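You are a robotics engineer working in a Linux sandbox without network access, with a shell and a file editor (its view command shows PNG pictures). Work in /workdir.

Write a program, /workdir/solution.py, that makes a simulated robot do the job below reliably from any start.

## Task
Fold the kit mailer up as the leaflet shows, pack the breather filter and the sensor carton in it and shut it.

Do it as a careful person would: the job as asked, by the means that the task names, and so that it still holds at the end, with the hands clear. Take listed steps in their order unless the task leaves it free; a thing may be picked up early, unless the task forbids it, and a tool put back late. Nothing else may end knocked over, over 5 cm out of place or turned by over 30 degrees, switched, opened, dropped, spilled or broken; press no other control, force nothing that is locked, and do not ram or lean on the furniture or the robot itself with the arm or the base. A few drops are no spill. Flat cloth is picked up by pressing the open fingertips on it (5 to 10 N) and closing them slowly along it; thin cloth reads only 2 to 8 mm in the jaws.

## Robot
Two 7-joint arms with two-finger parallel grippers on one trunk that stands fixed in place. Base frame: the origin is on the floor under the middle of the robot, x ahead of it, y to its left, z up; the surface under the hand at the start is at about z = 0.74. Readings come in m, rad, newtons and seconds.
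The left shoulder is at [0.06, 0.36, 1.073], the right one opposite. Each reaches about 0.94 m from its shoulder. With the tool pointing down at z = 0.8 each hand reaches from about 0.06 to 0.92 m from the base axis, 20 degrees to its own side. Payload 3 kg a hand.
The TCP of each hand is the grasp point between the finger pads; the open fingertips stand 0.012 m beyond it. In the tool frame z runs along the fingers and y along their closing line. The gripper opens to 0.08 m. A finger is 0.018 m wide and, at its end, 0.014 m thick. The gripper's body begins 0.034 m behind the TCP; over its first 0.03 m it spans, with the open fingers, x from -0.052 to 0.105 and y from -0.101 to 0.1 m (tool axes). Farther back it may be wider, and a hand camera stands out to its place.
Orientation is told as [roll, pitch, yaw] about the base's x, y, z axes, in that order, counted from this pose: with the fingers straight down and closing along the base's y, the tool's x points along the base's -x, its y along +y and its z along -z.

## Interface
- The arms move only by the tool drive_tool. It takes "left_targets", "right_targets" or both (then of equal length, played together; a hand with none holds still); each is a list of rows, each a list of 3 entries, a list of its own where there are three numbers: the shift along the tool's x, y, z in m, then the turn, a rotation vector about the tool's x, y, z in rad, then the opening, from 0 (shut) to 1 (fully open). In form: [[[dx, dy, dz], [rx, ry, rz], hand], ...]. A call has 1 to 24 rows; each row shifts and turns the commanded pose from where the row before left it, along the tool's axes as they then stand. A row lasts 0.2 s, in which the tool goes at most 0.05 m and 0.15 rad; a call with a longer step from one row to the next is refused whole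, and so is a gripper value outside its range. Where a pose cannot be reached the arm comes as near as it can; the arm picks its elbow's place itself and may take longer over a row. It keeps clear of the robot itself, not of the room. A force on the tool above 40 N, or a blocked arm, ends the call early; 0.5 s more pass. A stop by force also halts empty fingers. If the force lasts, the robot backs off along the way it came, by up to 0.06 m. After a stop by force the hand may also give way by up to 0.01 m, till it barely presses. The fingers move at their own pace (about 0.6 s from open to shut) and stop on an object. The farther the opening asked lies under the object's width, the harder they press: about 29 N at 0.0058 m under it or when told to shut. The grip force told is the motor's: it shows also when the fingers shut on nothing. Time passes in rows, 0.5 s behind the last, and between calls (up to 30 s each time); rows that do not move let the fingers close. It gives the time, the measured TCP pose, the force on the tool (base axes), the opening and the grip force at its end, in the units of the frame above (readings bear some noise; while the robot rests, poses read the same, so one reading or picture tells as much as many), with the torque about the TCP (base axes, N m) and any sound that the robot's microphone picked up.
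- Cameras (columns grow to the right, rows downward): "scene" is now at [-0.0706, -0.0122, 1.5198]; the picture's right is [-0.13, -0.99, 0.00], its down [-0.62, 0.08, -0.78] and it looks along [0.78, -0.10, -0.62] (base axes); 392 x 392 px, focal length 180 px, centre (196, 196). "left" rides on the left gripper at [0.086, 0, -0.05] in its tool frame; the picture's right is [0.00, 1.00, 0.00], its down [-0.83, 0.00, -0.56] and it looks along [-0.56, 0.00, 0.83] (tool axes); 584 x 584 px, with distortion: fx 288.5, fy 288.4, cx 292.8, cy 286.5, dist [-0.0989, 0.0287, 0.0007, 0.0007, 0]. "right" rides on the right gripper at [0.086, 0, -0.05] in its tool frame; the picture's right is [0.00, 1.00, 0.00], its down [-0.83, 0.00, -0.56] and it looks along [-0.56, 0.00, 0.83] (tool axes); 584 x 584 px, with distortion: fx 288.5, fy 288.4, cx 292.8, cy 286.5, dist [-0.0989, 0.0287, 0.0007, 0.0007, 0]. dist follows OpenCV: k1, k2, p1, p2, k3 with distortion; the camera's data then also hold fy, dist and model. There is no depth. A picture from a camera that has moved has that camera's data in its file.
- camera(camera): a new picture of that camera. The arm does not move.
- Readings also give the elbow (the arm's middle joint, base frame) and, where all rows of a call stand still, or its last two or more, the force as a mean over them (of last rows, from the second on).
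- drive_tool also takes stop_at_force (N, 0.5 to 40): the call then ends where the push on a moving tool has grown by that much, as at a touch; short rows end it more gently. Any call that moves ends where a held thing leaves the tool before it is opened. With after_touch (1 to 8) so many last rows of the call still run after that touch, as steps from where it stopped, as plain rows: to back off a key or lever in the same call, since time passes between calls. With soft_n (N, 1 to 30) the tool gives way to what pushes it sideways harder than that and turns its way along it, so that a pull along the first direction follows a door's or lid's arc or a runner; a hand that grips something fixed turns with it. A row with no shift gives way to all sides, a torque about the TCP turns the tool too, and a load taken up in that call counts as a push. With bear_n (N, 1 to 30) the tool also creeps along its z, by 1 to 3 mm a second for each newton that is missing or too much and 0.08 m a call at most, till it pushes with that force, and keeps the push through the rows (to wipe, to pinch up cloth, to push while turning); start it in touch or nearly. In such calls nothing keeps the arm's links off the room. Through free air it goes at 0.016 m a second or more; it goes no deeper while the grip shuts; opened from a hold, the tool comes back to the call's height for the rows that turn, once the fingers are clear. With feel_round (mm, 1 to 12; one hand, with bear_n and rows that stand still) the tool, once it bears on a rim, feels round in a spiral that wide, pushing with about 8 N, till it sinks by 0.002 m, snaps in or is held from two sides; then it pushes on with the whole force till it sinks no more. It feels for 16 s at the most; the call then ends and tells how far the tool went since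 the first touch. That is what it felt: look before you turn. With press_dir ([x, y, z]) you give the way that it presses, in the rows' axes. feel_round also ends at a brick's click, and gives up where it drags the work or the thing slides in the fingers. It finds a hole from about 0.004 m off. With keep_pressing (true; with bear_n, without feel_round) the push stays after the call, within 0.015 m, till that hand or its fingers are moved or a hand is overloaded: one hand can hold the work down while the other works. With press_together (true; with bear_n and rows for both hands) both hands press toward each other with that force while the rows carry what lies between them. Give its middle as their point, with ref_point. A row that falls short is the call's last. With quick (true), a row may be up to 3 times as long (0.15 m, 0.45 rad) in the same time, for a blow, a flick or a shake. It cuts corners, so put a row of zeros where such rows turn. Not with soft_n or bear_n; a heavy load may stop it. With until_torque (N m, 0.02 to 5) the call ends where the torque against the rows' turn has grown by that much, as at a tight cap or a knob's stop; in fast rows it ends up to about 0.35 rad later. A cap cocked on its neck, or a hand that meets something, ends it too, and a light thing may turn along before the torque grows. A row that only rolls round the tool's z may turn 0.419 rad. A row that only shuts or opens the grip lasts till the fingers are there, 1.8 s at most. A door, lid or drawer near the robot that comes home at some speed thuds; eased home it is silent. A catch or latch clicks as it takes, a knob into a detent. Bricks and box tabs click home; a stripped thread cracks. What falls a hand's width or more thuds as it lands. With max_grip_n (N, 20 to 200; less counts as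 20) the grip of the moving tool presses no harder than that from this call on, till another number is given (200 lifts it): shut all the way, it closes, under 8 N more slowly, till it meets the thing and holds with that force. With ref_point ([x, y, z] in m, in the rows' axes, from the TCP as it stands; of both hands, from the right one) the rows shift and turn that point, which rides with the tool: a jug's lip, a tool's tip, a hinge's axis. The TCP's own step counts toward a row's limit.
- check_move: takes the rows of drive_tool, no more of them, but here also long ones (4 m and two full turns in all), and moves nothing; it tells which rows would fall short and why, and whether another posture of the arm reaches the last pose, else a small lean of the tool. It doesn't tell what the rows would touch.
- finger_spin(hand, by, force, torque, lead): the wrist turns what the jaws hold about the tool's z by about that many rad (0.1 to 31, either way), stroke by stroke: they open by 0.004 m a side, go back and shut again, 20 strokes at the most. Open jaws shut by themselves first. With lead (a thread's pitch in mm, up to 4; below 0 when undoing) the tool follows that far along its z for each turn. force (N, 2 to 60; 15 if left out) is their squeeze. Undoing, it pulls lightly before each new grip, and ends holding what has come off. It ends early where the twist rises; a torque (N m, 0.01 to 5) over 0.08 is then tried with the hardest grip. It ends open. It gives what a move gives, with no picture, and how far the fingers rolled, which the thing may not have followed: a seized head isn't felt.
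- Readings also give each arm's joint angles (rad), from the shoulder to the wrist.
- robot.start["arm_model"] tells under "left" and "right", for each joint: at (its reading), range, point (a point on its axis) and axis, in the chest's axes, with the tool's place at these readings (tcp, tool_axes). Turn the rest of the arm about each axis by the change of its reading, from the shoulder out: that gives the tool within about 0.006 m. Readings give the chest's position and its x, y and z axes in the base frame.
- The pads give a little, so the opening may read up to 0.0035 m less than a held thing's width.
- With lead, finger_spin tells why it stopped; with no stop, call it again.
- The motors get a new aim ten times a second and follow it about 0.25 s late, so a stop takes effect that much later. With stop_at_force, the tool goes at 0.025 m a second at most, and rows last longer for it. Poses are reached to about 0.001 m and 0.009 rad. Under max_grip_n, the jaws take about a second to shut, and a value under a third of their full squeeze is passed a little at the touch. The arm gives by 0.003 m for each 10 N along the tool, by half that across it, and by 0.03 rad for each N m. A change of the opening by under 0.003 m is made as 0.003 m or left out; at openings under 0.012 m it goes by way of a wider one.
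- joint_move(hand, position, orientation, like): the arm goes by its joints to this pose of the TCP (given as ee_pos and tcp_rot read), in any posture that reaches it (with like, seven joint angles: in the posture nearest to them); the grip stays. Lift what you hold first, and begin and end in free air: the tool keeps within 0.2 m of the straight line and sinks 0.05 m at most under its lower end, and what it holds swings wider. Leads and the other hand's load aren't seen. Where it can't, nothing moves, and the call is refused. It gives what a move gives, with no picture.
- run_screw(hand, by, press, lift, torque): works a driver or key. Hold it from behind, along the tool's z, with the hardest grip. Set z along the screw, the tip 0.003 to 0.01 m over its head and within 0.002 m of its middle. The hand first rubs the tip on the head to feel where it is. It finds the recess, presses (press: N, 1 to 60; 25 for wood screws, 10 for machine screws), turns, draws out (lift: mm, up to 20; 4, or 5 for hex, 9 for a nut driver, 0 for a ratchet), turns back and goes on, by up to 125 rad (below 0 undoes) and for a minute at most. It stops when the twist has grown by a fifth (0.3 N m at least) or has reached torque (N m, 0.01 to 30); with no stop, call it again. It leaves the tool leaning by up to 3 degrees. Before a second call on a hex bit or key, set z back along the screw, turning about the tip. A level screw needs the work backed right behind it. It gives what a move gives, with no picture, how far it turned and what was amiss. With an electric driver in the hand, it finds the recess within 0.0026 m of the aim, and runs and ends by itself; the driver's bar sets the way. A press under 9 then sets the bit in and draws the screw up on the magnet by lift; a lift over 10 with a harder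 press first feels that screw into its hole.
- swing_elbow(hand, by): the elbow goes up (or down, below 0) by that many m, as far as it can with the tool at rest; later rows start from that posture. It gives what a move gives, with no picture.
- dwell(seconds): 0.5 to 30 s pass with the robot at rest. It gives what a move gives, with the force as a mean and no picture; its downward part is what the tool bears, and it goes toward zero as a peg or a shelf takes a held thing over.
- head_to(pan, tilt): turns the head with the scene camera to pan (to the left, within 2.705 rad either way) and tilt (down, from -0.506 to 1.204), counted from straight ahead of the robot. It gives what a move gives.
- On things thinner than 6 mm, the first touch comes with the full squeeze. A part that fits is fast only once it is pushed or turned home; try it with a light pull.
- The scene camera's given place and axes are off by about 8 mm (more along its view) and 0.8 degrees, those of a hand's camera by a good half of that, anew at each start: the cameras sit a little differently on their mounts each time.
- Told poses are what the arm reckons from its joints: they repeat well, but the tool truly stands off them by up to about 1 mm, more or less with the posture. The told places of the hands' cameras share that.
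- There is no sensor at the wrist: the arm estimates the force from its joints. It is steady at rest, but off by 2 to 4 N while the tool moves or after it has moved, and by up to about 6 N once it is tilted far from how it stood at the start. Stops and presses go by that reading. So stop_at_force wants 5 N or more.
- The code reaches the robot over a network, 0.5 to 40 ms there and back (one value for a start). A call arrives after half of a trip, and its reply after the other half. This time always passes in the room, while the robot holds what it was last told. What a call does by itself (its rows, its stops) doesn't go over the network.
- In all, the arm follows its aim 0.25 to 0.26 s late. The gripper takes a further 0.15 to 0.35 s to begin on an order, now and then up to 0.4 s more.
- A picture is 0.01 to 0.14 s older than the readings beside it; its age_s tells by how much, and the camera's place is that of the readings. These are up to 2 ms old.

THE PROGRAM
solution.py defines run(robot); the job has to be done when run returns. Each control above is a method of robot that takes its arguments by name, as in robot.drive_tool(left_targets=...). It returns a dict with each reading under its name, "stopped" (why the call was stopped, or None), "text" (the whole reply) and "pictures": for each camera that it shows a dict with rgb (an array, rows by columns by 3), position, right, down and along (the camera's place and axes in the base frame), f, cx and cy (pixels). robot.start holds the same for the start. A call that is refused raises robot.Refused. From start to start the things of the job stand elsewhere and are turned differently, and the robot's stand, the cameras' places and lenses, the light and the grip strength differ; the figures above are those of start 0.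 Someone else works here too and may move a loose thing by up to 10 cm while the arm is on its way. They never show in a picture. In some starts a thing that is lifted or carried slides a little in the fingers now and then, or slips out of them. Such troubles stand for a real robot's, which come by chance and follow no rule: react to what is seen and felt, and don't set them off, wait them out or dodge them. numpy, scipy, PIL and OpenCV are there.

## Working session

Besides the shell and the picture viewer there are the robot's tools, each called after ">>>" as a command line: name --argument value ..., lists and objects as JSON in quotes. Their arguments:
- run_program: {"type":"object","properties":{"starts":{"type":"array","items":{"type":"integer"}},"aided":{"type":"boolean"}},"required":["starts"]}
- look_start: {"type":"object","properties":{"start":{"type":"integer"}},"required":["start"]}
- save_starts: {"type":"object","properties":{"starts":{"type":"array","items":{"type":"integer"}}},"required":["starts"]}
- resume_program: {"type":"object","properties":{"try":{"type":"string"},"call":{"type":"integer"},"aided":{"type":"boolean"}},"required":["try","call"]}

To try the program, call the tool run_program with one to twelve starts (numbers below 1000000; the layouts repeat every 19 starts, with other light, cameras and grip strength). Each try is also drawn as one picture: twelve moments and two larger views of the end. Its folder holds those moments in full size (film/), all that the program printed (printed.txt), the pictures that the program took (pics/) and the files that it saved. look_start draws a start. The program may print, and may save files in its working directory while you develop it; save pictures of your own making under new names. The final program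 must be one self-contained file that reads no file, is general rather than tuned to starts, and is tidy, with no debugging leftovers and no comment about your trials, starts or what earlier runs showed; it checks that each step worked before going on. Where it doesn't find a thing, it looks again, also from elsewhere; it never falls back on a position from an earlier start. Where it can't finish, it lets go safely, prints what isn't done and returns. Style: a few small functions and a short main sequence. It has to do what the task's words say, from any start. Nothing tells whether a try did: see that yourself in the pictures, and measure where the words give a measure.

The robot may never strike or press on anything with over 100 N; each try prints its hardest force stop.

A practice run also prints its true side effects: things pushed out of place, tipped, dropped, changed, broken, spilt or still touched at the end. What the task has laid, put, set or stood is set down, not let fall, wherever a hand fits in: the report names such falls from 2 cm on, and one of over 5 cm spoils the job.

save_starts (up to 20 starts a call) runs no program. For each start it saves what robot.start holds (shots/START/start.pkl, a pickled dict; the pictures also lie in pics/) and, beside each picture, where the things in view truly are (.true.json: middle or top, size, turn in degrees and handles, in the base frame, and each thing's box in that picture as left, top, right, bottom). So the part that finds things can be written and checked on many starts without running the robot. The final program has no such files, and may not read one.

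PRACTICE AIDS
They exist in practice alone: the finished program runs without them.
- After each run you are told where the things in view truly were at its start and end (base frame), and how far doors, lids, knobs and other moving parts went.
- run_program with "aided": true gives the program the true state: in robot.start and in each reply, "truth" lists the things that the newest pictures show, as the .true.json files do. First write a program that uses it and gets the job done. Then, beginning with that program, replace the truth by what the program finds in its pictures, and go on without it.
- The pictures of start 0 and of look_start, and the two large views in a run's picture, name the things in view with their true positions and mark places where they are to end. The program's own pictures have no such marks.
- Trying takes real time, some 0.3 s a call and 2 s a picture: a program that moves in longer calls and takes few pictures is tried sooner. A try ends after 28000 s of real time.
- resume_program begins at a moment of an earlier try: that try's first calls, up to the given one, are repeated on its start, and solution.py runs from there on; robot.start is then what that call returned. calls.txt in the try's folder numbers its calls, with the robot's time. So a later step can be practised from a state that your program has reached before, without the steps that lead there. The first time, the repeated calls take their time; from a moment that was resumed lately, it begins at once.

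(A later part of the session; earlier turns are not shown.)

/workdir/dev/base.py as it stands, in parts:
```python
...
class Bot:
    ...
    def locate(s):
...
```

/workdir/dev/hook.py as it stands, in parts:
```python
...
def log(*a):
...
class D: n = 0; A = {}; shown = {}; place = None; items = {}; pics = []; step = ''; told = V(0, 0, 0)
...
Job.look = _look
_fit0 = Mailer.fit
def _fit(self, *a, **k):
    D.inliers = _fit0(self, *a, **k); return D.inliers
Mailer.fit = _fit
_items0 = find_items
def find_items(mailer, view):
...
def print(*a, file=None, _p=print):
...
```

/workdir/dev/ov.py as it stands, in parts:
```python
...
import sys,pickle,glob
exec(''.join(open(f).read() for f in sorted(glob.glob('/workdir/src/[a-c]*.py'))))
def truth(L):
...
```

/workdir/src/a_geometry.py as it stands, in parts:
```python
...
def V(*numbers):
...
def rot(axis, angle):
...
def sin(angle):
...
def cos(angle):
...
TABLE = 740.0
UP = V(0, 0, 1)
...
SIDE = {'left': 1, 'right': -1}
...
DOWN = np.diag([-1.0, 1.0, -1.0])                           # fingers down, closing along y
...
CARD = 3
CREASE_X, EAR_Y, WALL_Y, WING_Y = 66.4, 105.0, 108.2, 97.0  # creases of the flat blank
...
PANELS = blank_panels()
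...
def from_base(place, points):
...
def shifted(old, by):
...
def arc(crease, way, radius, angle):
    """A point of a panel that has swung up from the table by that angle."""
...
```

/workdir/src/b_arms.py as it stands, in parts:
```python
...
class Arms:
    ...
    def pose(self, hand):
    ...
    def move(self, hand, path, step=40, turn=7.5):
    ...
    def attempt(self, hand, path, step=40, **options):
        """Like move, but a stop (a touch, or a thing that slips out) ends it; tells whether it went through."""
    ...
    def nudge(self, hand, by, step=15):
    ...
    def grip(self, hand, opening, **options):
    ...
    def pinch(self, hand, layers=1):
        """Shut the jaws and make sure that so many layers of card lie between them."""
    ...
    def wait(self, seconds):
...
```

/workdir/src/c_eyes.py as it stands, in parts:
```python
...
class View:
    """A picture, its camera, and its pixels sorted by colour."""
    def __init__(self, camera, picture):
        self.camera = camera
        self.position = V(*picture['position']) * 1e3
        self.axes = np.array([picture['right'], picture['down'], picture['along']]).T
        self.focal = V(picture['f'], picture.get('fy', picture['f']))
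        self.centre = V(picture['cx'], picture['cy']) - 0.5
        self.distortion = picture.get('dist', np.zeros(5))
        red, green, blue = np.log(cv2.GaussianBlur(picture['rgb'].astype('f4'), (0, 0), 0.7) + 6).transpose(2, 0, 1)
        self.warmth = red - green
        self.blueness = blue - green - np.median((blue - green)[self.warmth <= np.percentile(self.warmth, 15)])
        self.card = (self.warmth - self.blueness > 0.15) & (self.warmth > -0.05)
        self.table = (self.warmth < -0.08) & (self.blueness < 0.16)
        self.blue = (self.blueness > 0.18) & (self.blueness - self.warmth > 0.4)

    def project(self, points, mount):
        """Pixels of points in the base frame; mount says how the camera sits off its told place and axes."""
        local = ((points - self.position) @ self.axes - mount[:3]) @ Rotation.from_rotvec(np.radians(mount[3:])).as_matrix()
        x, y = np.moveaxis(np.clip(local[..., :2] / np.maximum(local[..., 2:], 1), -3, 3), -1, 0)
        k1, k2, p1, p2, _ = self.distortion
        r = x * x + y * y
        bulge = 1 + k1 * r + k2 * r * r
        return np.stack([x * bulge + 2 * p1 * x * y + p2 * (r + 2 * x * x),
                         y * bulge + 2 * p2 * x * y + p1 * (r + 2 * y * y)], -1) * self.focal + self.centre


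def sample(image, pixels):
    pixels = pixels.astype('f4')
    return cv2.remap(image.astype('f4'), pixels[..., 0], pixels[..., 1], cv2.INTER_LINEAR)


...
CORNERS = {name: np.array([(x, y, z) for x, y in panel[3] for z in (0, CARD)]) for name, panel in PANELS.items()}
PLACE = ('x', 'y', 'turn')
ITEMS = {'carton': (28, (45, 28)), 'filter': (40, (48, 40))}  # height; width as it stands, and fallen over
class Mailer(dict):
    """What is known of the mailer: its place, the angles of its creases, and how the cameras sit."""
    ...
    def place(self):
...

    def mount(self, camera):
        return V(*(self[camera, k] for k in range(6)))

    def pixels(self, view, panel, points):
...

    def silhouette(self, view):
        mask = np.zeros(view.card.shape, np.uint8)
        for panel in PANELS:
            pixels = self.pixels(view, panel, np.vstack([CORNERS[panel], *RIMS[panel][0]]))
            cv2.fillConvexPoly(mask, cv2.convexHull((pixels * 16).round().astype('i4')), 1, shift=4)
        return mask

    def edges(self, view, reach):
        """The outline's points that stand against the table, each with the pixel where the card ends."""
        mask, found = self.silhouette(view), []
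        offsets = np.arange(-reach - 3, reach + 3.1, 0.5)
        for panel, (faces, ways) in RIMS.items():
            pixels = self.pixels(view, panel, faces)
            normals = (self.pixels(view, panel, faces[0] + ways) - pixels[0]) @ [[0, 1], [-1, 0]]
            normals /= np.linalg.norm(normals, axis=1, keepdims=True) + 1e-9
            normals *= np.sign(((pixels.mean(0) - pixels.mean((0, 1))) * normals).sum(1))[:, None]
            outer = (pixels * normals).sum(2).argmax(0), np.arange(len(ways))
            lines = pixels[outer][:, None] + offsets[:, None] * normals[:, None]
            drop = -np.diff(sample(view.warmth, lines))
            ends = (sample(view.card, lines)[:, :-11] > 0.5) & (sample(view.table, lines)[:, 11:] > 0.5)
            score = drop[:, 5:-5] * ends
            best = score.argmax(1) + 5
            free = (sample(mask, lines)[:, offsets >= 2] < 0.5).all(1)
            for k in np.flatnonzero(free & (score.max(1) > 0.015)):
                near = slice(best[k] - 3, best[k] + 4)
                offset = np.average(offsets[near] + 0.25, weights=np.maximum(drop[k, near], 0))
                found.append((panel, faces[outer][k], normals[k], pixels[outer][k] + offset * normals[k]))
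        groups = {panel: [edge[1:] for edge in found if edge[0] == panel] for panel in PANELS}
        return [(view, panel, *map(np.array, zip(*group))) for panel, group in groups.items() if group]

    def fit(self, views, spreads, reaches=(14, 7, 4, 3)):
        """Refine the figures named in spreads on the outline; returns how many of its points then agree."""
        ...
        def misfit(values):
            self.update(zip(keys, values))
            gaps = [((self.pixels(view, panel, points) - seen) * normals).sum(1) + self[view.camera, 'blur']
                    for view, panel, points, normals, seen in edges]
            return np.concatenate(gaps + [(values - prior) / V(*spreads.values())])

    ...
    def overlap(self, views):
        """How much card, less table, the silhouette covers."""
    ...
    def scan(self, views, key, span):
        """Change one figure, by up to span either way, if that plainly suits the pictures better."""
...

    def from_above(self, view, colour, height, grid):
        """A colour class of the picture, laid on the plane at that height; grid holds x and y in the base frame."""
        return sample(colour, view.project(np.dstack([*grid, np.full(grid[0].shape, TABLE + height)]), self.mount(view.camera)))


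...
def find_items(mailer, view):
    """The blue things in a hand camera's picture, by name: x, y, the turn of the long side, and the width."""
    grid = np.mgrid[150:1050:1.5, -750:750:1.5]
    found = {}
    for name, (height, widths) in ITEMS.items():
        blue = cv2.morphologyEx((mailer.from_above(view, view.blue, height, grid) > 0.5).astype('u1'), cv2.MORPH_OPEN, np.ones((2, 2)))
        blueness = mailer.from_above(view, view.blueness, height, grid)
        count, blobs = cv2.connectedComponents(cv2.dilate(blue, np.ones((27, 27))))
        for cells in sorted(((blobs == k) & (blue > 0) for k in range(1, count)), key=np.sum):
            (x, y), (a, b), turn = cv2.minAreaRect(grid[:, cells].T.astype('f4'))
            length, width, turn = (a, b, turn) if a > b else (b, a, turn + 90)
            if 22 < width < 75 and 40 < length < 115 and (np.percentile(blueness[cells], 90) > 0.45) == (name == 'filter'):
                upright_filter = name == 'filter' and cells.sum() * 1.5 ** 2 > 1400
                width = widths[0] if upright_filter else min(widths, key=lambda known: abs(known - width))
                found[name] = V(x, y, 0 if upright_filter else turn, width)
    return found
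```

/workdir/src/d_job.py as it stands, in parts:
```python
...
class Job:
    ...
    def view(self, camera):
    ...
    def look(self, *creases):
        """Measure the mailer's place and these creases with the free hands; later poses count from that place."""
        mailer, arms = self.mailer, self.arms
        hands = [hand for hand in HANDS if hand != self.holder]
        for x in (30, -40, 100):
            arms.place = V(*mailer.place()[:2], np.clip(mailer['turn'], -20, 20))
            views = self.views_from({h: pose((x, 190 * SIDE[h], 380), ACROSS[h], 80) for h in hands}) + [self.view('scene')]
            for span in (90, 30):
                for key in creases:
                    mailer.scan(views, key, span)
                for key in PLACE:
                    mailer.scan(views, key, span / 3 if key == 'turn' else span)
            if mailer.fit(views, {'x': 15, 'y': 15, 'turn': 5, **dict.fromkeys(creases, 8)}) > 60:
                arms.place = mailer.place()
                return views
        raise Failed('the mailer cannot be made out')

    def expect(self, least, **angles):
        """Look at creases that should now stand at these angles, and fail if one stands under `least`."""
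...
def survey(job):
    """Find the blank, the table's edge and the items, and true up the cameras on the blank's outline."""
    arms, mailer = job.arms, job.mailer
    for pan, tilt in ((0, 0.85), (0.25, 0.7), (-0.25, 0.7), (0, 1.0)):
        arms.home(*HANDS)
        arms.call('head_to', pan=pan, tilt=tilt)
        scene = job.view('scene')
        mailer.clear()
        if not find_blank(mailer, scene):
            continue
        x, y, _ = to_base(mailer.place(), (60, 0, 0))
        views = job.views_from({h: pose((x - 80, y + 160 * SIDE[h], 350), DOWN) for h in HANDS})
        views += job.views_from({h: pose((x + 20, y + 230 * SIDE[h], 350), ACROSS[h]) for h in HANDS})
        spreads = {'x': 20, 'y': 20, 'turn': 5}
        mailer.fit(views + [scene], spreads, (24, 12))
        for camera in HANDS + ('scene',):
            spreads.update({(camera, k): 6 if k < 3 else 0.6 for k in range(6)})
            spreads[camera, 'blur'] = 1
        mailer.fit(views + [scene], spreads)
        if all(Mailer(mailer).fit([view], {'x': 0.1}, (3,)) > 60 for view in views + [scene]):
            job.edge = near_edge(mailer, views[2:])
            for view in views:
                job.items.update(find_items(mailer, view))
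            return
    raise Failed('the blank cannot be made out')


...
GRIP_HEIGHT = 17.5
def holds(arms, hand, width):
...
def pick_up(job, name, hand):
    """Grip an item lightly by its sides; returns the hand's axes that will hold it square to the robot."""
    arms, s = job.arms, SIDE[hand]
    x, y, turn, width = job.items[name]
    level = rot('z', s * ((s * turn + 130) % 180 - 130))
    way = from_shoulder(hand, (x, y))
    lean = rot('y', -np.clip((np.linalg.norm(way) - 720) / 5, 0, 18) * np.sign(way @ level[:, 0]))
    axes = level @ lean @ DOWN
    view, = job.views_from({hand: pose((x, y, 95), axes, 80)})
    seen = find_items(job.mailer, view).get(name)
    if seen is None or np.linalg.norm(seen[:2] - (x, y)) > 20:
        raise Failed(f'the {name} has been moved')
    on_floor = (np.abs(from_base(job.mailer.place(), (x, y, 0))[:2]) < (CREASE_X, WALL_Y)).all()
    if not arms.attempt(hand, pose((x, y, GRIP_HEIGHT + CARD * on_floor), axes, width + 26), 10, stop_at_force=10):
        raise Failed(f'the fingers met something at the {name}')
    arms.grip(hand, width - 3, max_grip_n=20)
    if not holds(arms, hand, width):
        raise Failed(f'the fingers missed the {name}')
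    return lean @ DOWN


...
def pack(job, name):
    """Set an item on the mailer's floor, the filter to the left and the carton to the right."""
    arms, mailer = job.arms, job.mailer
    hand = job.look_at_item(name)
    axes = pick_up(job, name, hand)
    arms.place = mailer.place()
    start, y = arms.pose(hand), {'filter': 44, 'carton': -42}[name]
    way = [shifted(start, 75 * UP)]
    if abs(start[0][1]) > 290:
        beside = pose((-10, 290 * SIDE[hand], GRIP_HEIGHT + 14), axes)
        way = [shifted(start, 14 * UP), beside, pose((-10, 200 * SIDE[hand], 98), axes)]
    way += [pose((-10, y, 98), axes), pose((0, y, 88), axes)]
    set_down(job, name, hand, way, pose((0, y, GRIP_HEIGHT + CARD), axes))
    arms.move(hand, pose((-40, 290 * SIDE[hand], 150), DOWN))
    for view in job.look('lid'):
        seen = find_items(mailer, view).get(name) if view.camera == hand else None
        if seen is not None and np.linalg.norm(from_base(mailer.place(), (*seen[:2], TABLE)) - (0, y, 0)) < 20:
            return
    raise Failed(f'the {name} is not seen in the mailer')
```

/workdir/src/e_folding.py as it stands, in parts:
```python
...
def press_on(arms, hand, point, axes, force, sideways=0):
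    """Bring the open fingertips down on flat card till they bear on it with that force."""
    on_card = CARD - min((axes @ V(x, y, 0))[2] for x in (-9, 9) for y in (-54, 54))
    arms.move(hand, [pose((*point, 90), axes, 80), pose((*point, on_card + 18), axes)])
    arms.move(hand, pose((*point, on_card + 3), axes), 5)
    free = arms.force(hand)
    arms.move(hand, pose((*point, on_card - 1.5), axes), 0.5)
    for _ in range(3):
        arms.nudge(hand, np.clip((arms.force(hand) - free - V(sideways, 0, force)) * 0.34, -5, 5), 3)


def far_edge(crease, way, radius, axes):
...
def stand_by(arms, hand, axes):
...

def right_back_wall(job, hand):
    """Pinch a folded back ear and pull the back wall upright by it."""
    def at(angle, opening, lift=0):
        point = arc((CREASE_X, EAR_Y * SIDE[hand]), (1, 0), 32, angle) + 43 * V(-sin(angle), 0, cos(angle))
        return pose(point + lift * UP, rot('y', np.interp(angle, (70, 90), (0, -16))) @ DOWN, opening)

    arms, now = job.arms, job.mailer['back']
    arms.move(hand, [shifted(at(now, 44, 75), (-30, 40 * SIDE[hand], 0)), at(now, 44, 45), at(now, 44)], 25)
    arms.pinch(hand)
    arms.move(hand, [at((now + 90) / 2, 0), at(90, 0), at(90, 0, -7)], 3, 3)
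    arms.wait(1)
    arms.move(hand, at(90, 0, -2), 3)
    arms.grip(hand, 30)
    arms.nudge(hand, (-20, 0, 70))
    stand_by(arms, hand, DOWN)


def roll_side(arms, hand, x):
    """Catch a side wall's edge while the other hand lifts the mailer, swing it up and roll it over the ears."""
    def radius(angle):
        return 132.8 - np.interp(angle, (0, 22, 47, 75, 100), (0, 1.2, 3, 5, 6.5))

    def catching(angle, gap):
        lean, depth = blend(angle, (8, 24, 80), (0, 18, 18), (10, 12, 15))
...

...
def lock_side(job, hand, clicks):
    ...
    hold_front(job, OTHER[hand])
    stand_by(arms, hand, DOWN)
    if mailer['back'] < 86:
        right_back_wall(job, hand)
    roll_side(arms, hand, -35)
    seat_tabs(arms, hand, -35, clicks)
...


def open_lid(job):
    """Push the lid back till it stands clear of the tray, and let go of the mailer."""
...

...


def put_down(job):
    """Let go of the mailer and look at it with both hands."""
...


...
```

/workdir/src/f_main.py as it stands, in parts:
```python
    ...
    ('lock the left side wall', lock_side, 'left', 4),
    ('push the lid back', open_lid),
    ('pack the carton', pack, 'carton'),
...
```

View /workdir/pics/ov1.png

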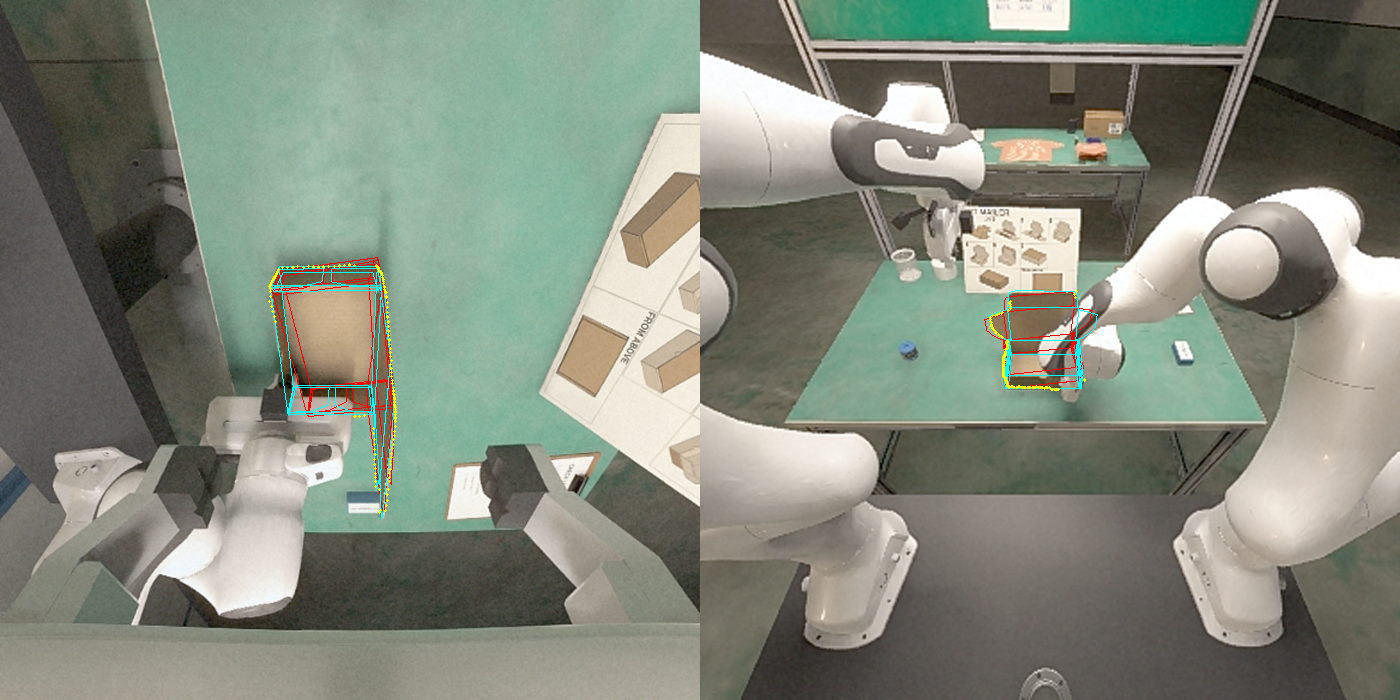

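View /workdir/pics/ov2.png

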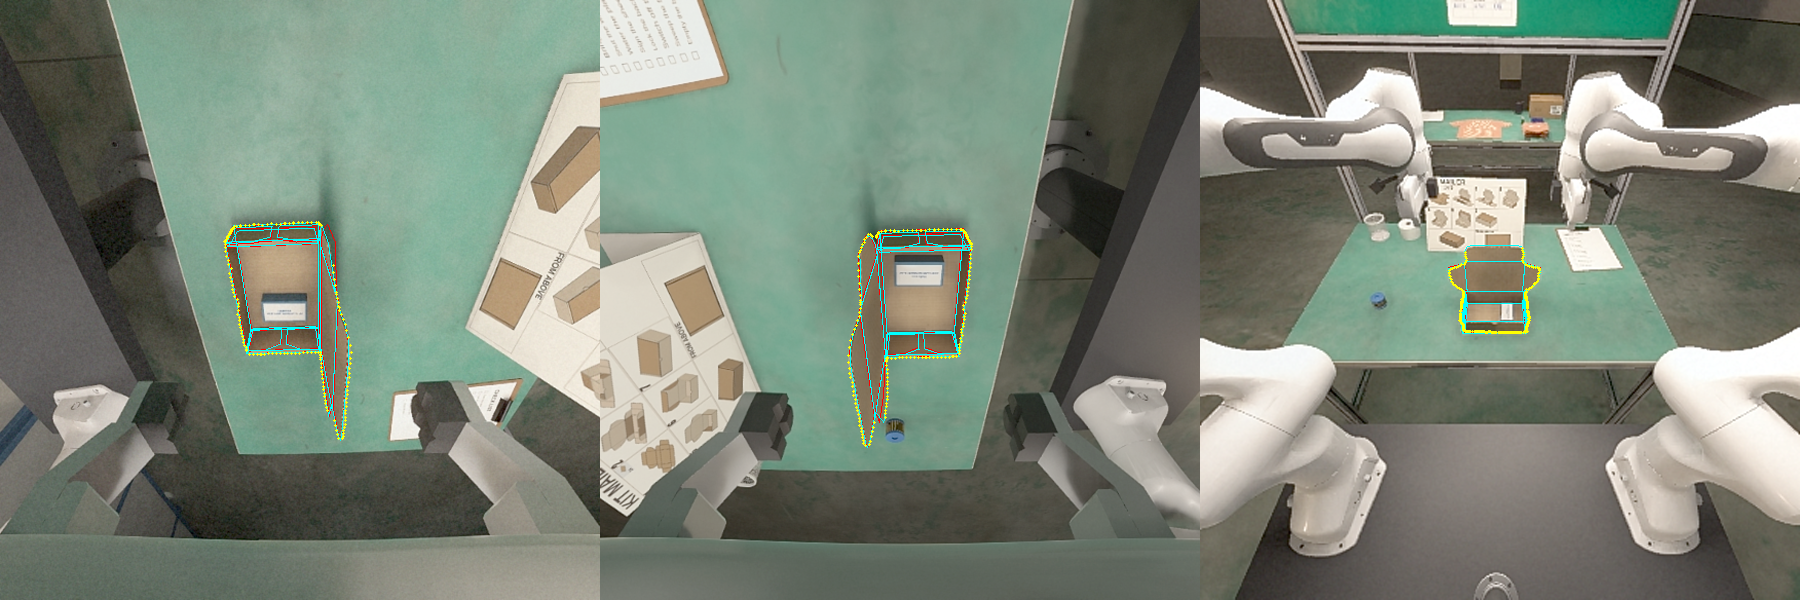

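```bash
cd /workdir; ls runs/*/look*.pkl | wc -l; cat > dev/bench.py <<'EOF'
import sys,pickle,glob,time
exec(''.join(open(f).read() for f in sorted(glob.glob('/workdir/src/[a-c]*.py'))))
np.set_printoptions(suppress=True,precision=1)
def dplace(a,b):
    d=a-b; d[2]=(d[2]+180)%360-180; return d
ab = lambda n: ''.join(w[0] for w in n.split()) if ' ' in n else n
def old(m,views,creases):
    for span in (90,30):
        for key in creases: m.scan(views,key,span)
        for key in PLACE: m.scan(views,key,span/3 if key=='turn' else span)
    return m,m.fit(views,{'x':15,'y':15,'turn':5,**dict.fromkeys(creases,8)})
def direct(m,views,creases):
    return m,m.fit(views,{'x':15,'y':15,'turn':5,**dict.fromkeys(creases,8)})
def loose(m,views,creases):
    sp={'x':15,'y':15,'turn':5,**{k:1.5 for k in PANELS if k in m},**dict.fromkeys(creases,8)}
    return m,m.fit(views,sp,(14,7,4,3,3))
def new(m,views,creases):
    return m,m.locate(views,creases)
fs=[f for a in sys.argv[2:] for f in sorted(glob.glob(f'/workdir/runs/{a}*/look*.pkl'))]
for f in fs:
    L=pickle.load(open(f,'rb'))
    if L['place'] is None: continue
    views=[View(c,p) for c,p in L['pics']]
    line=f[14:-4].replace('_start','_').replace('/look',':')+f' v{len(views)}'
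    for name in sys.argv[1].split(','):
        t=time.time(); m,n=globals()[name](Mailer(L['before']),views,L['creases'])
        line+=f" | {dplace(m.place(),L['place'])} n={n} "+' '.join(f"{ab(c)}{m[c]-L['A'].get(c,np.nan):+.0f}" for c in L['creases'])+f' {time.time()-t:.0f}s'
    print(line)
EOF
python3 dev/bench.py old,direct,loose 083 085 089 072
```

```text
49
083_0:137 v3 | [ 0.3 -0.4  0.4] n=377 back+1 lid-1 front-1 flap-2 2s | [ 0.4 -0.4  0.4] n=376 back+1 lid-1 front-1 flap-2 1s | [ 0.2 -0.3  0.4] n=404 back+1 lid-1 front-1 flap-1 1s
083_0:147 v2 | [ 1.7  0.3 -0.1] n=231 back+3 lid-2 1s | [ 1.8  0.3 -0. ] n=232 back+3 lid-2 0s | [ 1.4  0.3 -0.1] n=260 back+2 lid-2 1s
083_0:165 v2 | [ 1.1 -0.4  0.4] n=310 back+0 lid+1 lfe+49 lbe+6 1s | [ 1.3 -0.5  0.5] n=311 back+0 lid+1 lfe+5 lbe+6 1s | [ 1.2 -0.7  0.4] n=324 back+1 lid+0 lfe+5 lbe+6 1s
083_0:191 v2 | [ 0.6 -0.8 -0.1] n=292 back-0 lid+2 rfe-5 rbe+2 1s | [ 2.  -0.2 -0.4] n=177 back+26 lid+21 rfe+1 rbe+94 0s | [ 2.2 -0.3 -0.5] n=174 back+27 lid+20 rfe-1 rbe+94 1s
085_0:147 v2 | [ 1.   0.4 -0.2] n=229 back+2 lid-2 1s | [ 1.1  0.4 -0.2] n=219 back+2 lid-2 0s | [ 0.6  0.4 -0.3] n=266 back+2 lid-2 1s
085_0:165 v2 | [ 1.5 -1.1  0.3] n=283 back+0 lid+1 lfe+3 lbe+7 1s | [ 1.5 -0.9  0.3] n=282 back+0 lid+1 lfe+3 lbe+7 1s | [ 1.4 -1.   0.3] n=292 back+0 lid+1 lfe+4 lbe+7 1s
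085_0:176 v2 | [ 1.6 -0.2 -0.5] n=248 back-0 lid+1 1s | [ 1.6 -0.2 -0.5] n=248 back-0 lid+1 0s | [ 1.  -0.4 -0.4] n=260 back-1 lid+2 1s
085_0:194 v2 | [ 2.5  1.4 -0.4] n=308 back+1 lid+0 rfe+0 rbe+6 1s | [ 2.6  1.2 -0.4] n=310 back+1 lid+0 rfe-0 rbe+6 1s | [ 2.6  1.2 -0.4] n=307 back+1 lid+0 rfe-1 rbe+6 1s
089_0:225 v2 | [0.9 2.3 0.1] n=346 lid-2 1s | [0.9 2.4 0.1] n=338 lid-2 0s | [3.2 2.8 0.4] n=399 lid-7 1s
089_0:236 v2 | [ 0.9 -0.3  0. ] n=267 back+2 lid-2 1s | [ 0.9 -0.3  0. ] n=267 back+2 lid-2 0s | [ 0.7 -0.4  0. ] n=273 back+2 lid-2 1s
089_0:259 v2 | [15.2  4.3  7.6] n=211 lid+7 1s | [15.1  4.7  7.7] n=209 lid+7 1s | [ 9.6 -1.1  7. ] n=249 lid+16 2s
089_0:277 v3 | [ 6.9  0.2 -1.6] n=470 lid+1 2s | [0.8 0.4 0.2] n=506 lid-0 1s | [ 1.6 -0.6  0.5] n=613 lid+10 4s
089_0:292 v3 | [ 1.1 -0.3  0.1] n=504 lid-0 1s | [ 1.1 -0.3  0.1] n=502 lid-0 1s | [1.7 1.2 0.3] n=558 lid-0 4s
072_0:037 v3 | [0.7 0.  0.1] n=716 front-0 1s | [0.7 0.  0.1] n=716 front-0 0s | [0.6 0.  0.1] n=714 front+0 1s
072_0:064 v3 | [ 0.4 -0.  -0.2] n=660 front+0 1s | [ 0.4 -0.  -0.2] n=662 front+0 1s | [ 0.4 -0.  -0.2] n=662 front+0 1s
072_0:082 v3 | [ 0.4 -0.3 -0.2] n=520 lid+0 1s | [ 0.4 -0.3 -0.2] n=520 lid+0 0s | [ 0.3 -0.3 -0.2] n=558 lid+0 1s
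072_0:118 v3 | [0.7 0.3 0.1] n=499 back+2 lid-3 front-1 flap+1 2s | [0.2 0.  0.1] n=188 back+96 lid+2 front-1 flap-2 1s | [0.3 0.  0.1] n=188 back+96 lid+3 front-1 flap-3 1s
072_10:037 v3 | [ 0.5 -0.3  0. ] n=582 front-1 1s | [ 0.5 -0.3  0. ] n=582 front-1 0s | [ 0.5 -0.3  0. ] n=584 front-1 1s
072_10:066 v3 | [ 0.3 -0.3 -0. ] n=475 front+1 1s | [ 0.3 -0.3 -0. ] n=469 front+1 1s | [ 0.3 -0.4 -0. ] n=477 front+1 1s
072_10:086 v3 | [ 0.6 -0.4 -0. ] n=519 lid+0 1s | [ 0.6 -0.4 -0. ] n=519 lid+0 0s | [ 0.6 -0.4 -0. ] n=611 lid+0 1s
072_10:122 v3 | [ 0.5 -0.5  0. ] n=537 back+3 lid-4 front+1 flap+1 2s | [ 0.3 -0.5  0.1] n=249 back+95 lid+8 front+1 flap-34 1s | [ 0.3 -0.4  0. ] n=298 back+95 lid+8 front+1 flap-32 1s
072_13:037 v3 | [-0.5 -0.8 -0.1] n=695 front-0 1s | [-0.5 -0.8 -0.1] n=695 front-0 0s | [-0.6 -0.8 -0.2] n=695 front-0 1s
072_13:065 v3 | [ 0.1 -0.5 -0.1] n=685 front+0 1s | [-0.  -0.5 -0. ] n=559 front+50 1s | [-0.  -0.5 -0. ] n=563 front+50 1s
072_7:037 v3 | [-0.3 -0.5  0.1] n=614 front+0 1s | [-0.3 -0.5  0.1] n=614 front+0 0s | [-0.3 -0.5  0.1] n=617 front-0 1s
072_7:067 v3 | [-0.4 -0.7  0.1] n=614 front+1 1s | [-0.4 -0.7  0.1] n=613 front+1 1s | [-0.5 -0.7  0.1] n=615 front+0 1s
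```

```bash
cd /workdir; cat > /tmp/it.py <<'EOF'
import sys,pickle,glob
exec(''.join(open(f).read() for f in sorted(glob.glob('/workdir/src/[a-c]*.py'))))
L=pickle.load(open('runs/089_start0/look292.pkl','rb'))
out=[]
for c,p in L['pics'][:2]:
    v=View(c,p); im=p['rgb'].copy(); im[v.blue]=(255,0,255)
    out.append(np.hstack([cv2.resize(x[180:460,180:420],None,fx=1.7,fy=1.7) for x in (p['rgb'],im,np.dstack([np.clip(v.blueness*300+128,0,255).astype('u1')]*3))]))
    print(c,find_items(Mailer(L['after']),v))
cv2.imwrite('pics/ov.png',np.vstack(out)[...,::-1])
EOF
python3 /tmp/it.py
```

```text
left {}
right {'filter': array([590.25, 402.75,   0.  ,  48.  ])}
```

View /workdir/pics/ov.png

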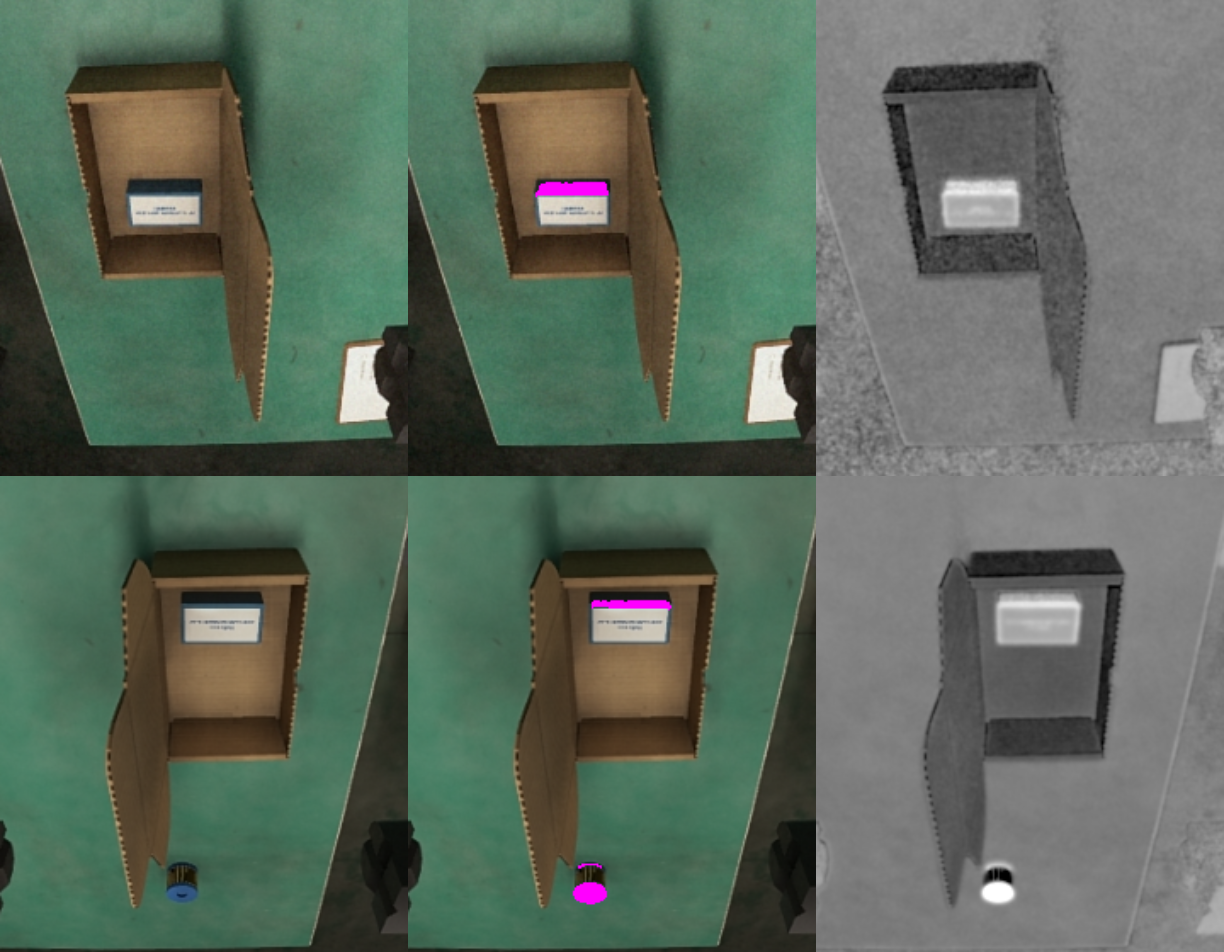

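```bash
cd /workdir; cp -r src dev/src_089; python3 - <<'EOF'
p='src/c_eyes.py'; s=open(p).read()
a=s.index("        self.focal = V("); b=s.index("        self.warmth = ")
s=s[:a]+'''        self.focal = V(picture['f'], picture.get('fy', picture['f']))
        self.centre = V(picture['cx'], picture['cy']) - 0.5
        lens = np.vstack([np.c_[np.diag(self.focal), self.centre], UP])
        straight = cv2.undistort(picture['rgb'].astype('f4'), lens, V(*picture.get('dist', np.zeros(5))))
        red, green, blue = np.log(cv2.GaussianBlur(straight, (0, 0), 0.6) + 6).transpose(2, 0, 1)
'''+s[b:]
a=s.index("        x, y = np.moveaxis"); b=s.index("def sample")
s=s[:a]+'''        return np.clip(local[..., :2] / np.maximum(local[..., 2:], 1), -3, 3) * self.focal + self.centre


'''+s[b:]
a=s.index("    def silhouette"); b=s.index("    def edges")
s=s[:a]+'''    def silhouette(self, view, zoom=1):
        mask = np.zeros([zoom * size for size in view.card.shape], np.uint8)
        for panel in PANELS:
            corners = self.pixels(view, panel, CORNERS[panel]) * zoom
            cv2.fillConvexPoly(mask, cv2.convexHull((corners * 16).round().astype('i4')), 1, shift=4)
        return mask

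'''+s[b:]
s=s.replace("mask, found = self.silhouette(view), []","mask, found = self.silhouette(view, 5), []")
s=s.replace("free = (sample(mask, lines)[:, offsets >= 2] < 0.5).all(1)","free = ~sample(mask, 5 * lines[:, offsets > 0]).any(1)")
s=s.replace("""    return cv2.remap(image.astype('f4'), pixels[..., 0]""","""    return cv2.remap(image, pixels[..., 0]""")
s=s.replace("""        self.card = (self.warmth - self.blueness > 0.15) & (self.warmth > -0.05)
        self.table = (self.warmth < -0.08) & (self.blueness < 0.16)
        self.blue = (self.blueness > 0.18) & (self.blueness - self.warmth > 0.4)
""","""        self.card = np.float32((self.warmth - self.blueness > 0.15) & (self.warmth > -0.05))
        self.table = np.float32((self.warmth < -0.08) & (self.blueness < 0.16))
        self.blue = np.float32((self.blueness > 0.18) & (self.blueness - self.warmth > 0.4))
""")
s=s.replace("""    def from_above(self""",'''    def locate(self, views, creases):
        """Fit the place and these creases from several first guesses; returns how well the best fit agrees."""
        guesses = [Mailer(self)]
        for spans in ((12,), (30, 10), (90, 30, 10)):
            guesses.append(Mailer(self))
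            for span in spans:
                for key in (*creases, *PLACE):
                    guesses[-1].scan(views, key, span / 3 if key == 'turn' else span)
        spreads = {'x': 15, 'y': 15, 'turn': 5, **dict.fromkeys(creases, 8)}
        scores = [guess.fit(views, spreads, (14, 7, 4, 3) if guess is guesses[0] else (6, 4, 3)) for guess in guesses]
        best = np.argmax([score + guess.overlap(views) / 10 for score, guess in zip(scores, guesses)])
        self.update(guesses[best])
        return scores[best]

    def from_above(self''')
open(p,'w').write(s)
EOF
cat >> dev/bench.py <<'EOF'
EOF
python3 dev/bench.py direct,new 083 085 089 072
```

```text
083_0:137 v3 | [ 0.4 -0.4  0.4] n=371 back+1 lid-1 front-1 flap-2 0s | [ 0.3 -0.4  0.4] n=373 back+1 lid-1 front-1 flap-2 4s
083_0:147 v2 | [ 1.8  0.4 -0. ] n=218 back+3 lid-3 0s | [ 1.8  0.3 -0. ] n=223 back+3 lid-2 2s
083_0:165 v2 | [ 1.4 -0.5  0.5] n=300 back+0 lid+1 lfe+3 lbe+5 0s | [ 1.4 -0.5  0.5] n=300 back+0 lid+1 lfe+3 lbe+5 3s
083_0:191 v2 | [ 1.4 -0.5 -0.4] n=160 back+26 lid+22 rfe-3 rbe+94 0s | [ 0.5 -0.7 -0.1] n=291 back-0 lid+1 rfe-3 rbe+1 3s
085_0:147 v2 | [ 0.9  0.3 -0.1] n=208 back+2 lid-2 0s | [ 1.   0.2 -0.1] n=209 back+2 lid-2 2s
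085_0:165 v2 | [ 1.3 -1.2  0.3] n=268 back-0 lid+1 lfe+2 lbe+6 0s | [ 1.2 -0.8  0.3] n=270 back-0 lid+1 lfe+1 lbe+6 3s
085_0:176 v2 | [ 2.  -0.2 -0.5] n=247 back+0 lid+1 0s | [ 1.9 -0.1 -0.5] n=250 back+0 lid+1 2s
085_0:194 v2 | [ 2.4  1.3 -0.4] n=295 back+1 lid+0 rfe-2 rbe+6 0s | [ 2.3  1.1 -0.4] n=297 back+0 lid+1 rfe-2 rbe+7 3s
089_0:225 v2 | [0.9 2.9 0.1] n=269 lid-2 0s | [0.9 2.8 0.1] n=269 lid-2 1s
089_0:236 v2 | [ 0.6 -0.2 -0. ] n=246 back+2 lid-2 0s | [ 0.6 -0.2 -0. ] n=246 back+2 lid-2 2s
089_0:259 v2 | [16.  -1.4  7.1] n=158 lid+7 0s | [ 1.9 -2.3  0.7] n=180 lid+0 1s
089_0:277 v3 | [1.1 0.5 0.1] n=395 lid-0 0s | [1.1 0.5 0.1] n=395 lid-0 2s
089_0:292 v3 | [ 1.4 -0.3  0. ] n=379 lid-0 0s | [ 1.3 -0.3  0.1] n=385 lid-0 2s
072_0:037 v3 | [0.7 0.  0.1] n=713 front+0 0s | [0.7 0.  0.1] n=713 front+0 2s
072_0:064 v3 | [ 0.4 -0.  -0.2] n=657 front+0 0s | [ 0.5 -0.1 -0.2] n=659 front-0 2s
072_0:082 v3 | [ 0.5 -0.4 -0.2] n=527 lid+0 0s | [ 0.5 -0.4 -0.2] n=529 lid+0 2s
072_0:118 v3 | [0.3 0.3 0.1] n=191 back+96 lid+5 front-1 flap-11 0s | [0.7 0.4 0.1] n=496 back+2 lid-3 front-2 flap+2 4s
072_10:037 v3 | [ 0.5 -0.4  0. ] n=583 front-1 0s | [ 0.5 -0.4  0. ] n=584 front-1 2s
072_10:066 v3 | [ 0.2 -0.5 -0. ] n=478 front+1 0s | [ 0.2 -0.5 -0. ] n=478 front+1 2s
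072_10:086 v3 | [ 0.7 -0.4 -0. ] n=536 lid+0 0s | [ 0.7 -0.4 -0. ] n=536 lid+0 2s
072_10:122 v3 | [ 0.3 -0.6  0.1] n=237 back+104 lid-1 front+1 flap-43 1s | [ 0.6 -0.6  0.1] n=532 back+3 lid-4 front+1 flap+1 4s
072_13:037 v3 | [-0.5 -0.8 -0.1] n=699 front-0 0s | [-0.5 -0.7 -0.1] n=701 front-0 2s
072_13:065 v3 | [-0.  -0.6 -0. ] n=555 front+50 1s | [ 0.  -0.5 -0.1] n=683 front+0 2s
072_7:037 v3 | [-0.3 -0.4  0.1] n=619 front-0 0s | [-0.3 -0.4  0.1] n=619 front-0 2s
072_7:067 v3 | [-0.4 -0.7  0.1] n=615 front+1 0s | [-0.4 -0.7  0.1] n=618 front+1 2s
```

```bash
cd /workdir; cp src/c_eyes.py /tmp/c_log.py; python3 - <<'EOF'
p='src/c_eyes.py'; s=open(p).read()
s=s.replace("""        red, green, blue = np.log(cv2.GaussianBlur(straight, (0, 0), 0.6) + 6).transpose(2, 0, 1)
""","""        smooth = cv2.GaussianBlur(straight, (0, 0), 0.6)
        self.redness = smooth[..., 0] - smooth[..., 1]
        red, green, blue = np.log(smooth + 6).transpose(2, 0, 1)
""")
s=s.replace("drop = -np.diff(sample(view.warmth, lines))","drop = -np.diff(sample(view.redness, lines))").replace("score.max(1) > 0.015","score.max(1) > 1")
open(p,'w').write(s)
s=open('dev/bench.py').read()
s=s.replace("fs=[f for","""def nob(m,views,creases):
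    for c in ('left','right','scene'): m[c,'blur']=0
    return new(m,views,creases)
fs=[f for""")
open('dev/bench.py','w').write(s)
EOF
python3 dev/bench.py new,nob 083 085 089 072_start13; python3 -c "
import pickle; L=pickle.load(open('runs/089_start0/look259.pkl','rb')); print({k:round(float(v),2) for k,v in L['after'].items() if isinstance(k,tuple)})"
```

```text
083_0:137 v3 | [ 0.6 -0.3  0.4] n=434 back+2 lid-1 front-0 flap-2 3s | [ 0.4 -0.2  0.5] n=444 back+1 lid-1 front-1 flap-0 3s
083_0:147 v2 | [ 1.8 -0.   0. ] n=275 back+2 lid-2 2s | [ 1.1  0.5 -0.1] n=304 back+1 lid-0 2s
083_0:165 v2 | [ 0.7 -0.8  0.3] n=338 back-1 lid+2 lfe+2 lbe+5 2s | [0.3 0.1 0.2] n=327 back-0 lid+1 lfe+2 lbe+3 2s
083_0:191 v2 | [ 0.3  0.3 -0. ] n=317 back-2 lid+3 rfe-2 rbe+3 2s | [ 0.1 -0.4 -0. ] n=317 back-0 lid+1 rfe-3 rbe+1 3s
085_0:147 v2 | [ 1.1 -0.  -0.1] n=280 back+2 lid-2 2s | [ 0.5  0.7 -0.2] n=309 back+1 lid-0 2s
085_0:165 v2 | [ 1.  -1.   0.1] n=327 back-1 lid+2 lfe+1 lbe+3 2s | [ 0.5 -0.1 -0. ] n=329 back-0 lid+1 lfe+0 lbe+2 2s
085_0:176 v2 | [ 1.6  0.1 -0.4] n=294 back+0 lid+1 2s | [ 0.7 -0.5 -0.2] n=311 back-0 lid+1 2s
085_0:194 v2 | [ 1.2  1.1 -0.1] n=351 back-1 lid+2 rfe-1 rbe+5 3s | [0.7 0.1 0. ] n=344 back-0 lid+1 rfe-2 rbe+4 3s
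089_0:225 v2 | [ 1.5  1.1 -0.1] n=296 lid-2 1s | [ 2.   0.3 -0.2] n=302 lid-1 2s
089_0:236 v2 | [ 0.9 -0.5  0.1] n=322 back+2 lid-2 2s | [0.4 0.1 0.1] n=326 back+1 lid-0 2s
089_0:259 v2 | [ 1.1 -0.9  0.4] n=227 lid-0 2s | [ 0.2 -0.3  0.3] n=234 lid-0 2s
089_0:277 v3 | [0.4 0.8 0.1] n=488 lid-0 3s | [-0.5  0.4  0.1] n=511 lid-1 3s
089_0:292 v3 | [0.8 0.  0.1] n=478 lid-0 3s | [ 0.  -0.2  0.1] n=513 lid-1 3s
072_13:037 v3 | [-0.9 -0.9 -0.1] n=696 front-3 2s | [-0.5 -0.7 -0.2] n=692 front+1 2s
072_13:065 v3 | [-0.1 -0.8 -0.1] n=691 front-2 2s | [-0.  -0.4 -0.1] n=673 front+1 3s
{('left', 0): -0.97, ('left', 1): 0.42, ('left', 2): -0.03, ('left', 3): -0.07, ('left', 4): -0.14, ('left', 5): 0.36, ('left', 'blur'): 0.45, ('right', 0): 2.44, ('right', 1): -3.67, ('right', 2): -5.68, ('right', 3): 0.48, ('right', 4): -0.12, ('right', 5): 0.03, ('right', 'blur'): 0.46, ('scene', 0): -0.96, ('scene', 1): 8.95, ('scene', 2): 1.41, ('scene', 3): 1.21, ('scene', 4): 0.55, ('scene', 5): -0.16, ('scene', 'blur'): 0.32}
```

```bash
cd /workdir; python3 - <<'EOF'
p='src/c_eyes.py'; s=open(p).read()
s=s.replace(""".sum(1) + self[view.camera, 'blur']
                    for view""",""".sum(1)
                    for view""")
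s=s.replace("""    found = {}
    for name, (height, widths) in ITEMS.items():
        blue = cv2.morphologyEx((mailer.from_above(view, view.blue, height, grid) > 0.5).astype('u1'), cv2.MORPH_OPEN, np.ones((2, 2)))
        blueness = mailer.from_above(view, view.blueness, height, grid)
""","""    in_tray = mailer.holds(np.dstack(grid)) & (mailer['left inner'] > 80)
    found = {}
    for name, (height, widths) in ITEMS.items():
        blueness = mailer.from_above(view, view.blueness, height, grid)
        blue = (mailer.from_above(view, view.blue, height, grid) > 0.5) | (in_tray & (blueness > 0.08))
        blue = cv2.morphologyEx(blue.astype('u1'), cv2.MORPH_OPEN, np.ones((2, 2)))
""")
s=s.replace("""    def mount(self, camera):""",'''    def holds(self, spots):
        """Whether these x and y of the base frame lie over the floor panel."""
        return (np.abs((spots - self.place()[:2]) @ rot('z', self['turn'])[:2, :2]) < (CREASE_X - 4, WALL_Y - 10)).all(-1)

    def mount(self, camera):''')
open(p,'w').write(s)

p='src/d_job.py'; s=open(p).read()
a=s.index("            for span in (90, 30):"); b=s.index("                arms.place = mailer.place()\n                return views")
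s=s[:a]+"""            seen = Mailer(mailer)
            if seen.locate(views, creases) > 100:
                mailer.update(seen)
"""+s[b:]
s=s.replace("            spreads[camera, 'blur'] = 1\n","")
s=s.replace("""    on_floor = (np.abs(from_base(job.mailer.place(), (x, y, 0))[:2]) < (CREASE_X, WALL_Y)).all()
    if not arms.attempt(hand, pose((x, y, GRIP_HEIGHT + CARD * on_floor), axes, width + 26), 10, stop_at_force=10):""","""    grip = pose((x, y, GRIP_HEIGHT + CARD * job.mailer.holds(V(x, y))), axes, width + 26)
    if not arms.attempt(hand, grip, 10, stop_at_force=10):""")
s=s.replace("""        if seen is not None and np.linalg.norm(from_base(mailer.place(), (*seen[:2], TABLE)) - (0, y, 0)) < 20:""","""        if seen is not None and np.linalg.norm(from_base(mailer.place(), (*seen[:2], TABLE)) - (0, y, 0)) < 25:""")
open(p,'w').write(s)

p='src/e_folding.py'; s=open(p).read()
a=s.index('def right_back_wall'); b=s.index('def roll_side')
s=s[:a]+'''def true_up_back(job, hand):
    """Pinch a folded back ear, pull the back wall upright by it, and lean the hand to bend the lid back."""
    def at(angle, lean, opening=0, lift=0):
        point = arc((CREASE_X, EAR_Y * SIDE[hand]), (1, 0), 32, angle) + 45 * V(-sin(angle), 0, cos(angle))
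        return pose(point + lift * UP, rot('y', lean) @ DOWN, opening)

    arms, now = job.arms, job.mailer['back']
    way = [at(now, -8, 44, lift) for lift in (75, 45, 0)]
    arms.move(hand, [shifted(way[0], (-30, 40 * SIDE[hand], 0))] + way[1:], 25)
    arms.pinch(hand)
    arms.move(hand, at(90, -4), 3, 3)
    if job.mailer['lid'] > 3:
        arms.attempt(hand, [at(90, lean, 0, -3) for lean in range(0, 23, 2)])
    arms.move(hand, [at(90, 8, 0, -3), at(90, -6, 0, -7)], 3, 3)
    arms.wait(1)
    arms.move(hand, at(90, -6, 0, -2), 3)
    arms.grip(hand, 30)
    arms.nudge(hand, (-20, 0, 70))
    stand_by(arms, hand, DOWN)
    job.expect({}, back=88, lid=1)


'''+s[b:]
s=s.replace("""    if mailer['back'] < 86:
        right_back_wall(job, hand)
    roll_side""","""    for _ in range(3):
        if mailer['back'] < 85 or mailer['back'] + mailer['lid'] > 94:
            true_up_back(job, hand)
    roll_side""")
a=s.index('def open_lid'); b=s.index('def put_down')
s=s[:a]+s[b:]
open(p,'w').write(s)
p='src/f_main.py'; s=open(p).read()
s=s.replace("('push the lid back', open_lid),","('let go of the tray', put_down),")
open(p,'w').write(s)
p='dev/hook.py'; s=open(p).read()
s=s.replace("""_fit0 = Mailer.fit
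def _fit(self, *a, **k):
    D.inliers = _fit0(self, *a, **k); return D.inliers
Mailer.fit = _fit""","""_locate0 = Mailer.locate
def _locate(self, *a, **k):
    D.inliers = _locate0(self, *a, **k); return D.inliers
Mailer.locate = _locate""")
open(p,'w').write(s)
EOF
python3 /tmp/it.py 2>&1 | tail -3; sed -n '/def look(/,/def expect/p' src/d_job.py; ./mk2 from=085_start0:8 v=lock,pack,wing,flap,lid
```

```text
    v=View(c,p); im=p['rgb'].copy(); im[v.blue]=(255,0,255)
                                     ~~^^^^^^^^
IndexError: arrays used as indices must be of integer (or boolean) type
    def look(self, *creases):
        """Measure the mailer's place and these creases with the free hands; later poses count from that place."""
        mailer, arms = self.mailer, self.arms
        hands = [hand for hand in HANDS if hand != self.holder]
        for x in (30, -40, 100):
            arms.place = V(*mailer.place()[:2], np.clip(mailer['turn'], -20, 20))
            views = self.views_from({h: pose((x, 190 * SIDE[h], 380), ACROSS[h], 80) for h in hands}) + [self.view('scene')]
            seen = Mailer(mailer)
            if seen.locate(views, creases) > 100:
                mailer.update(seen)
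                arms.place = mailer.place()
                return views
        raise Failed('the mailer cannot be made out')

    def expect(self, least, **angles):
resume at call 194
```

```bash
cd /workdir; sed -i 's/im\[v.blue\]/im[v.blue>0]/' /tmp/it.py; python3 /tmp/it.py 2>&1 | tail -3
```

```text
left {'carton': array([531.83557129, -27.26049042, 178.21009064,  45.        ])}
right {'carton': array([531.58251953, -37.52157593, 177.87889862,  45.        ]), 'filter': array([589.5, 402. ,   0. ,  48. ])}
```

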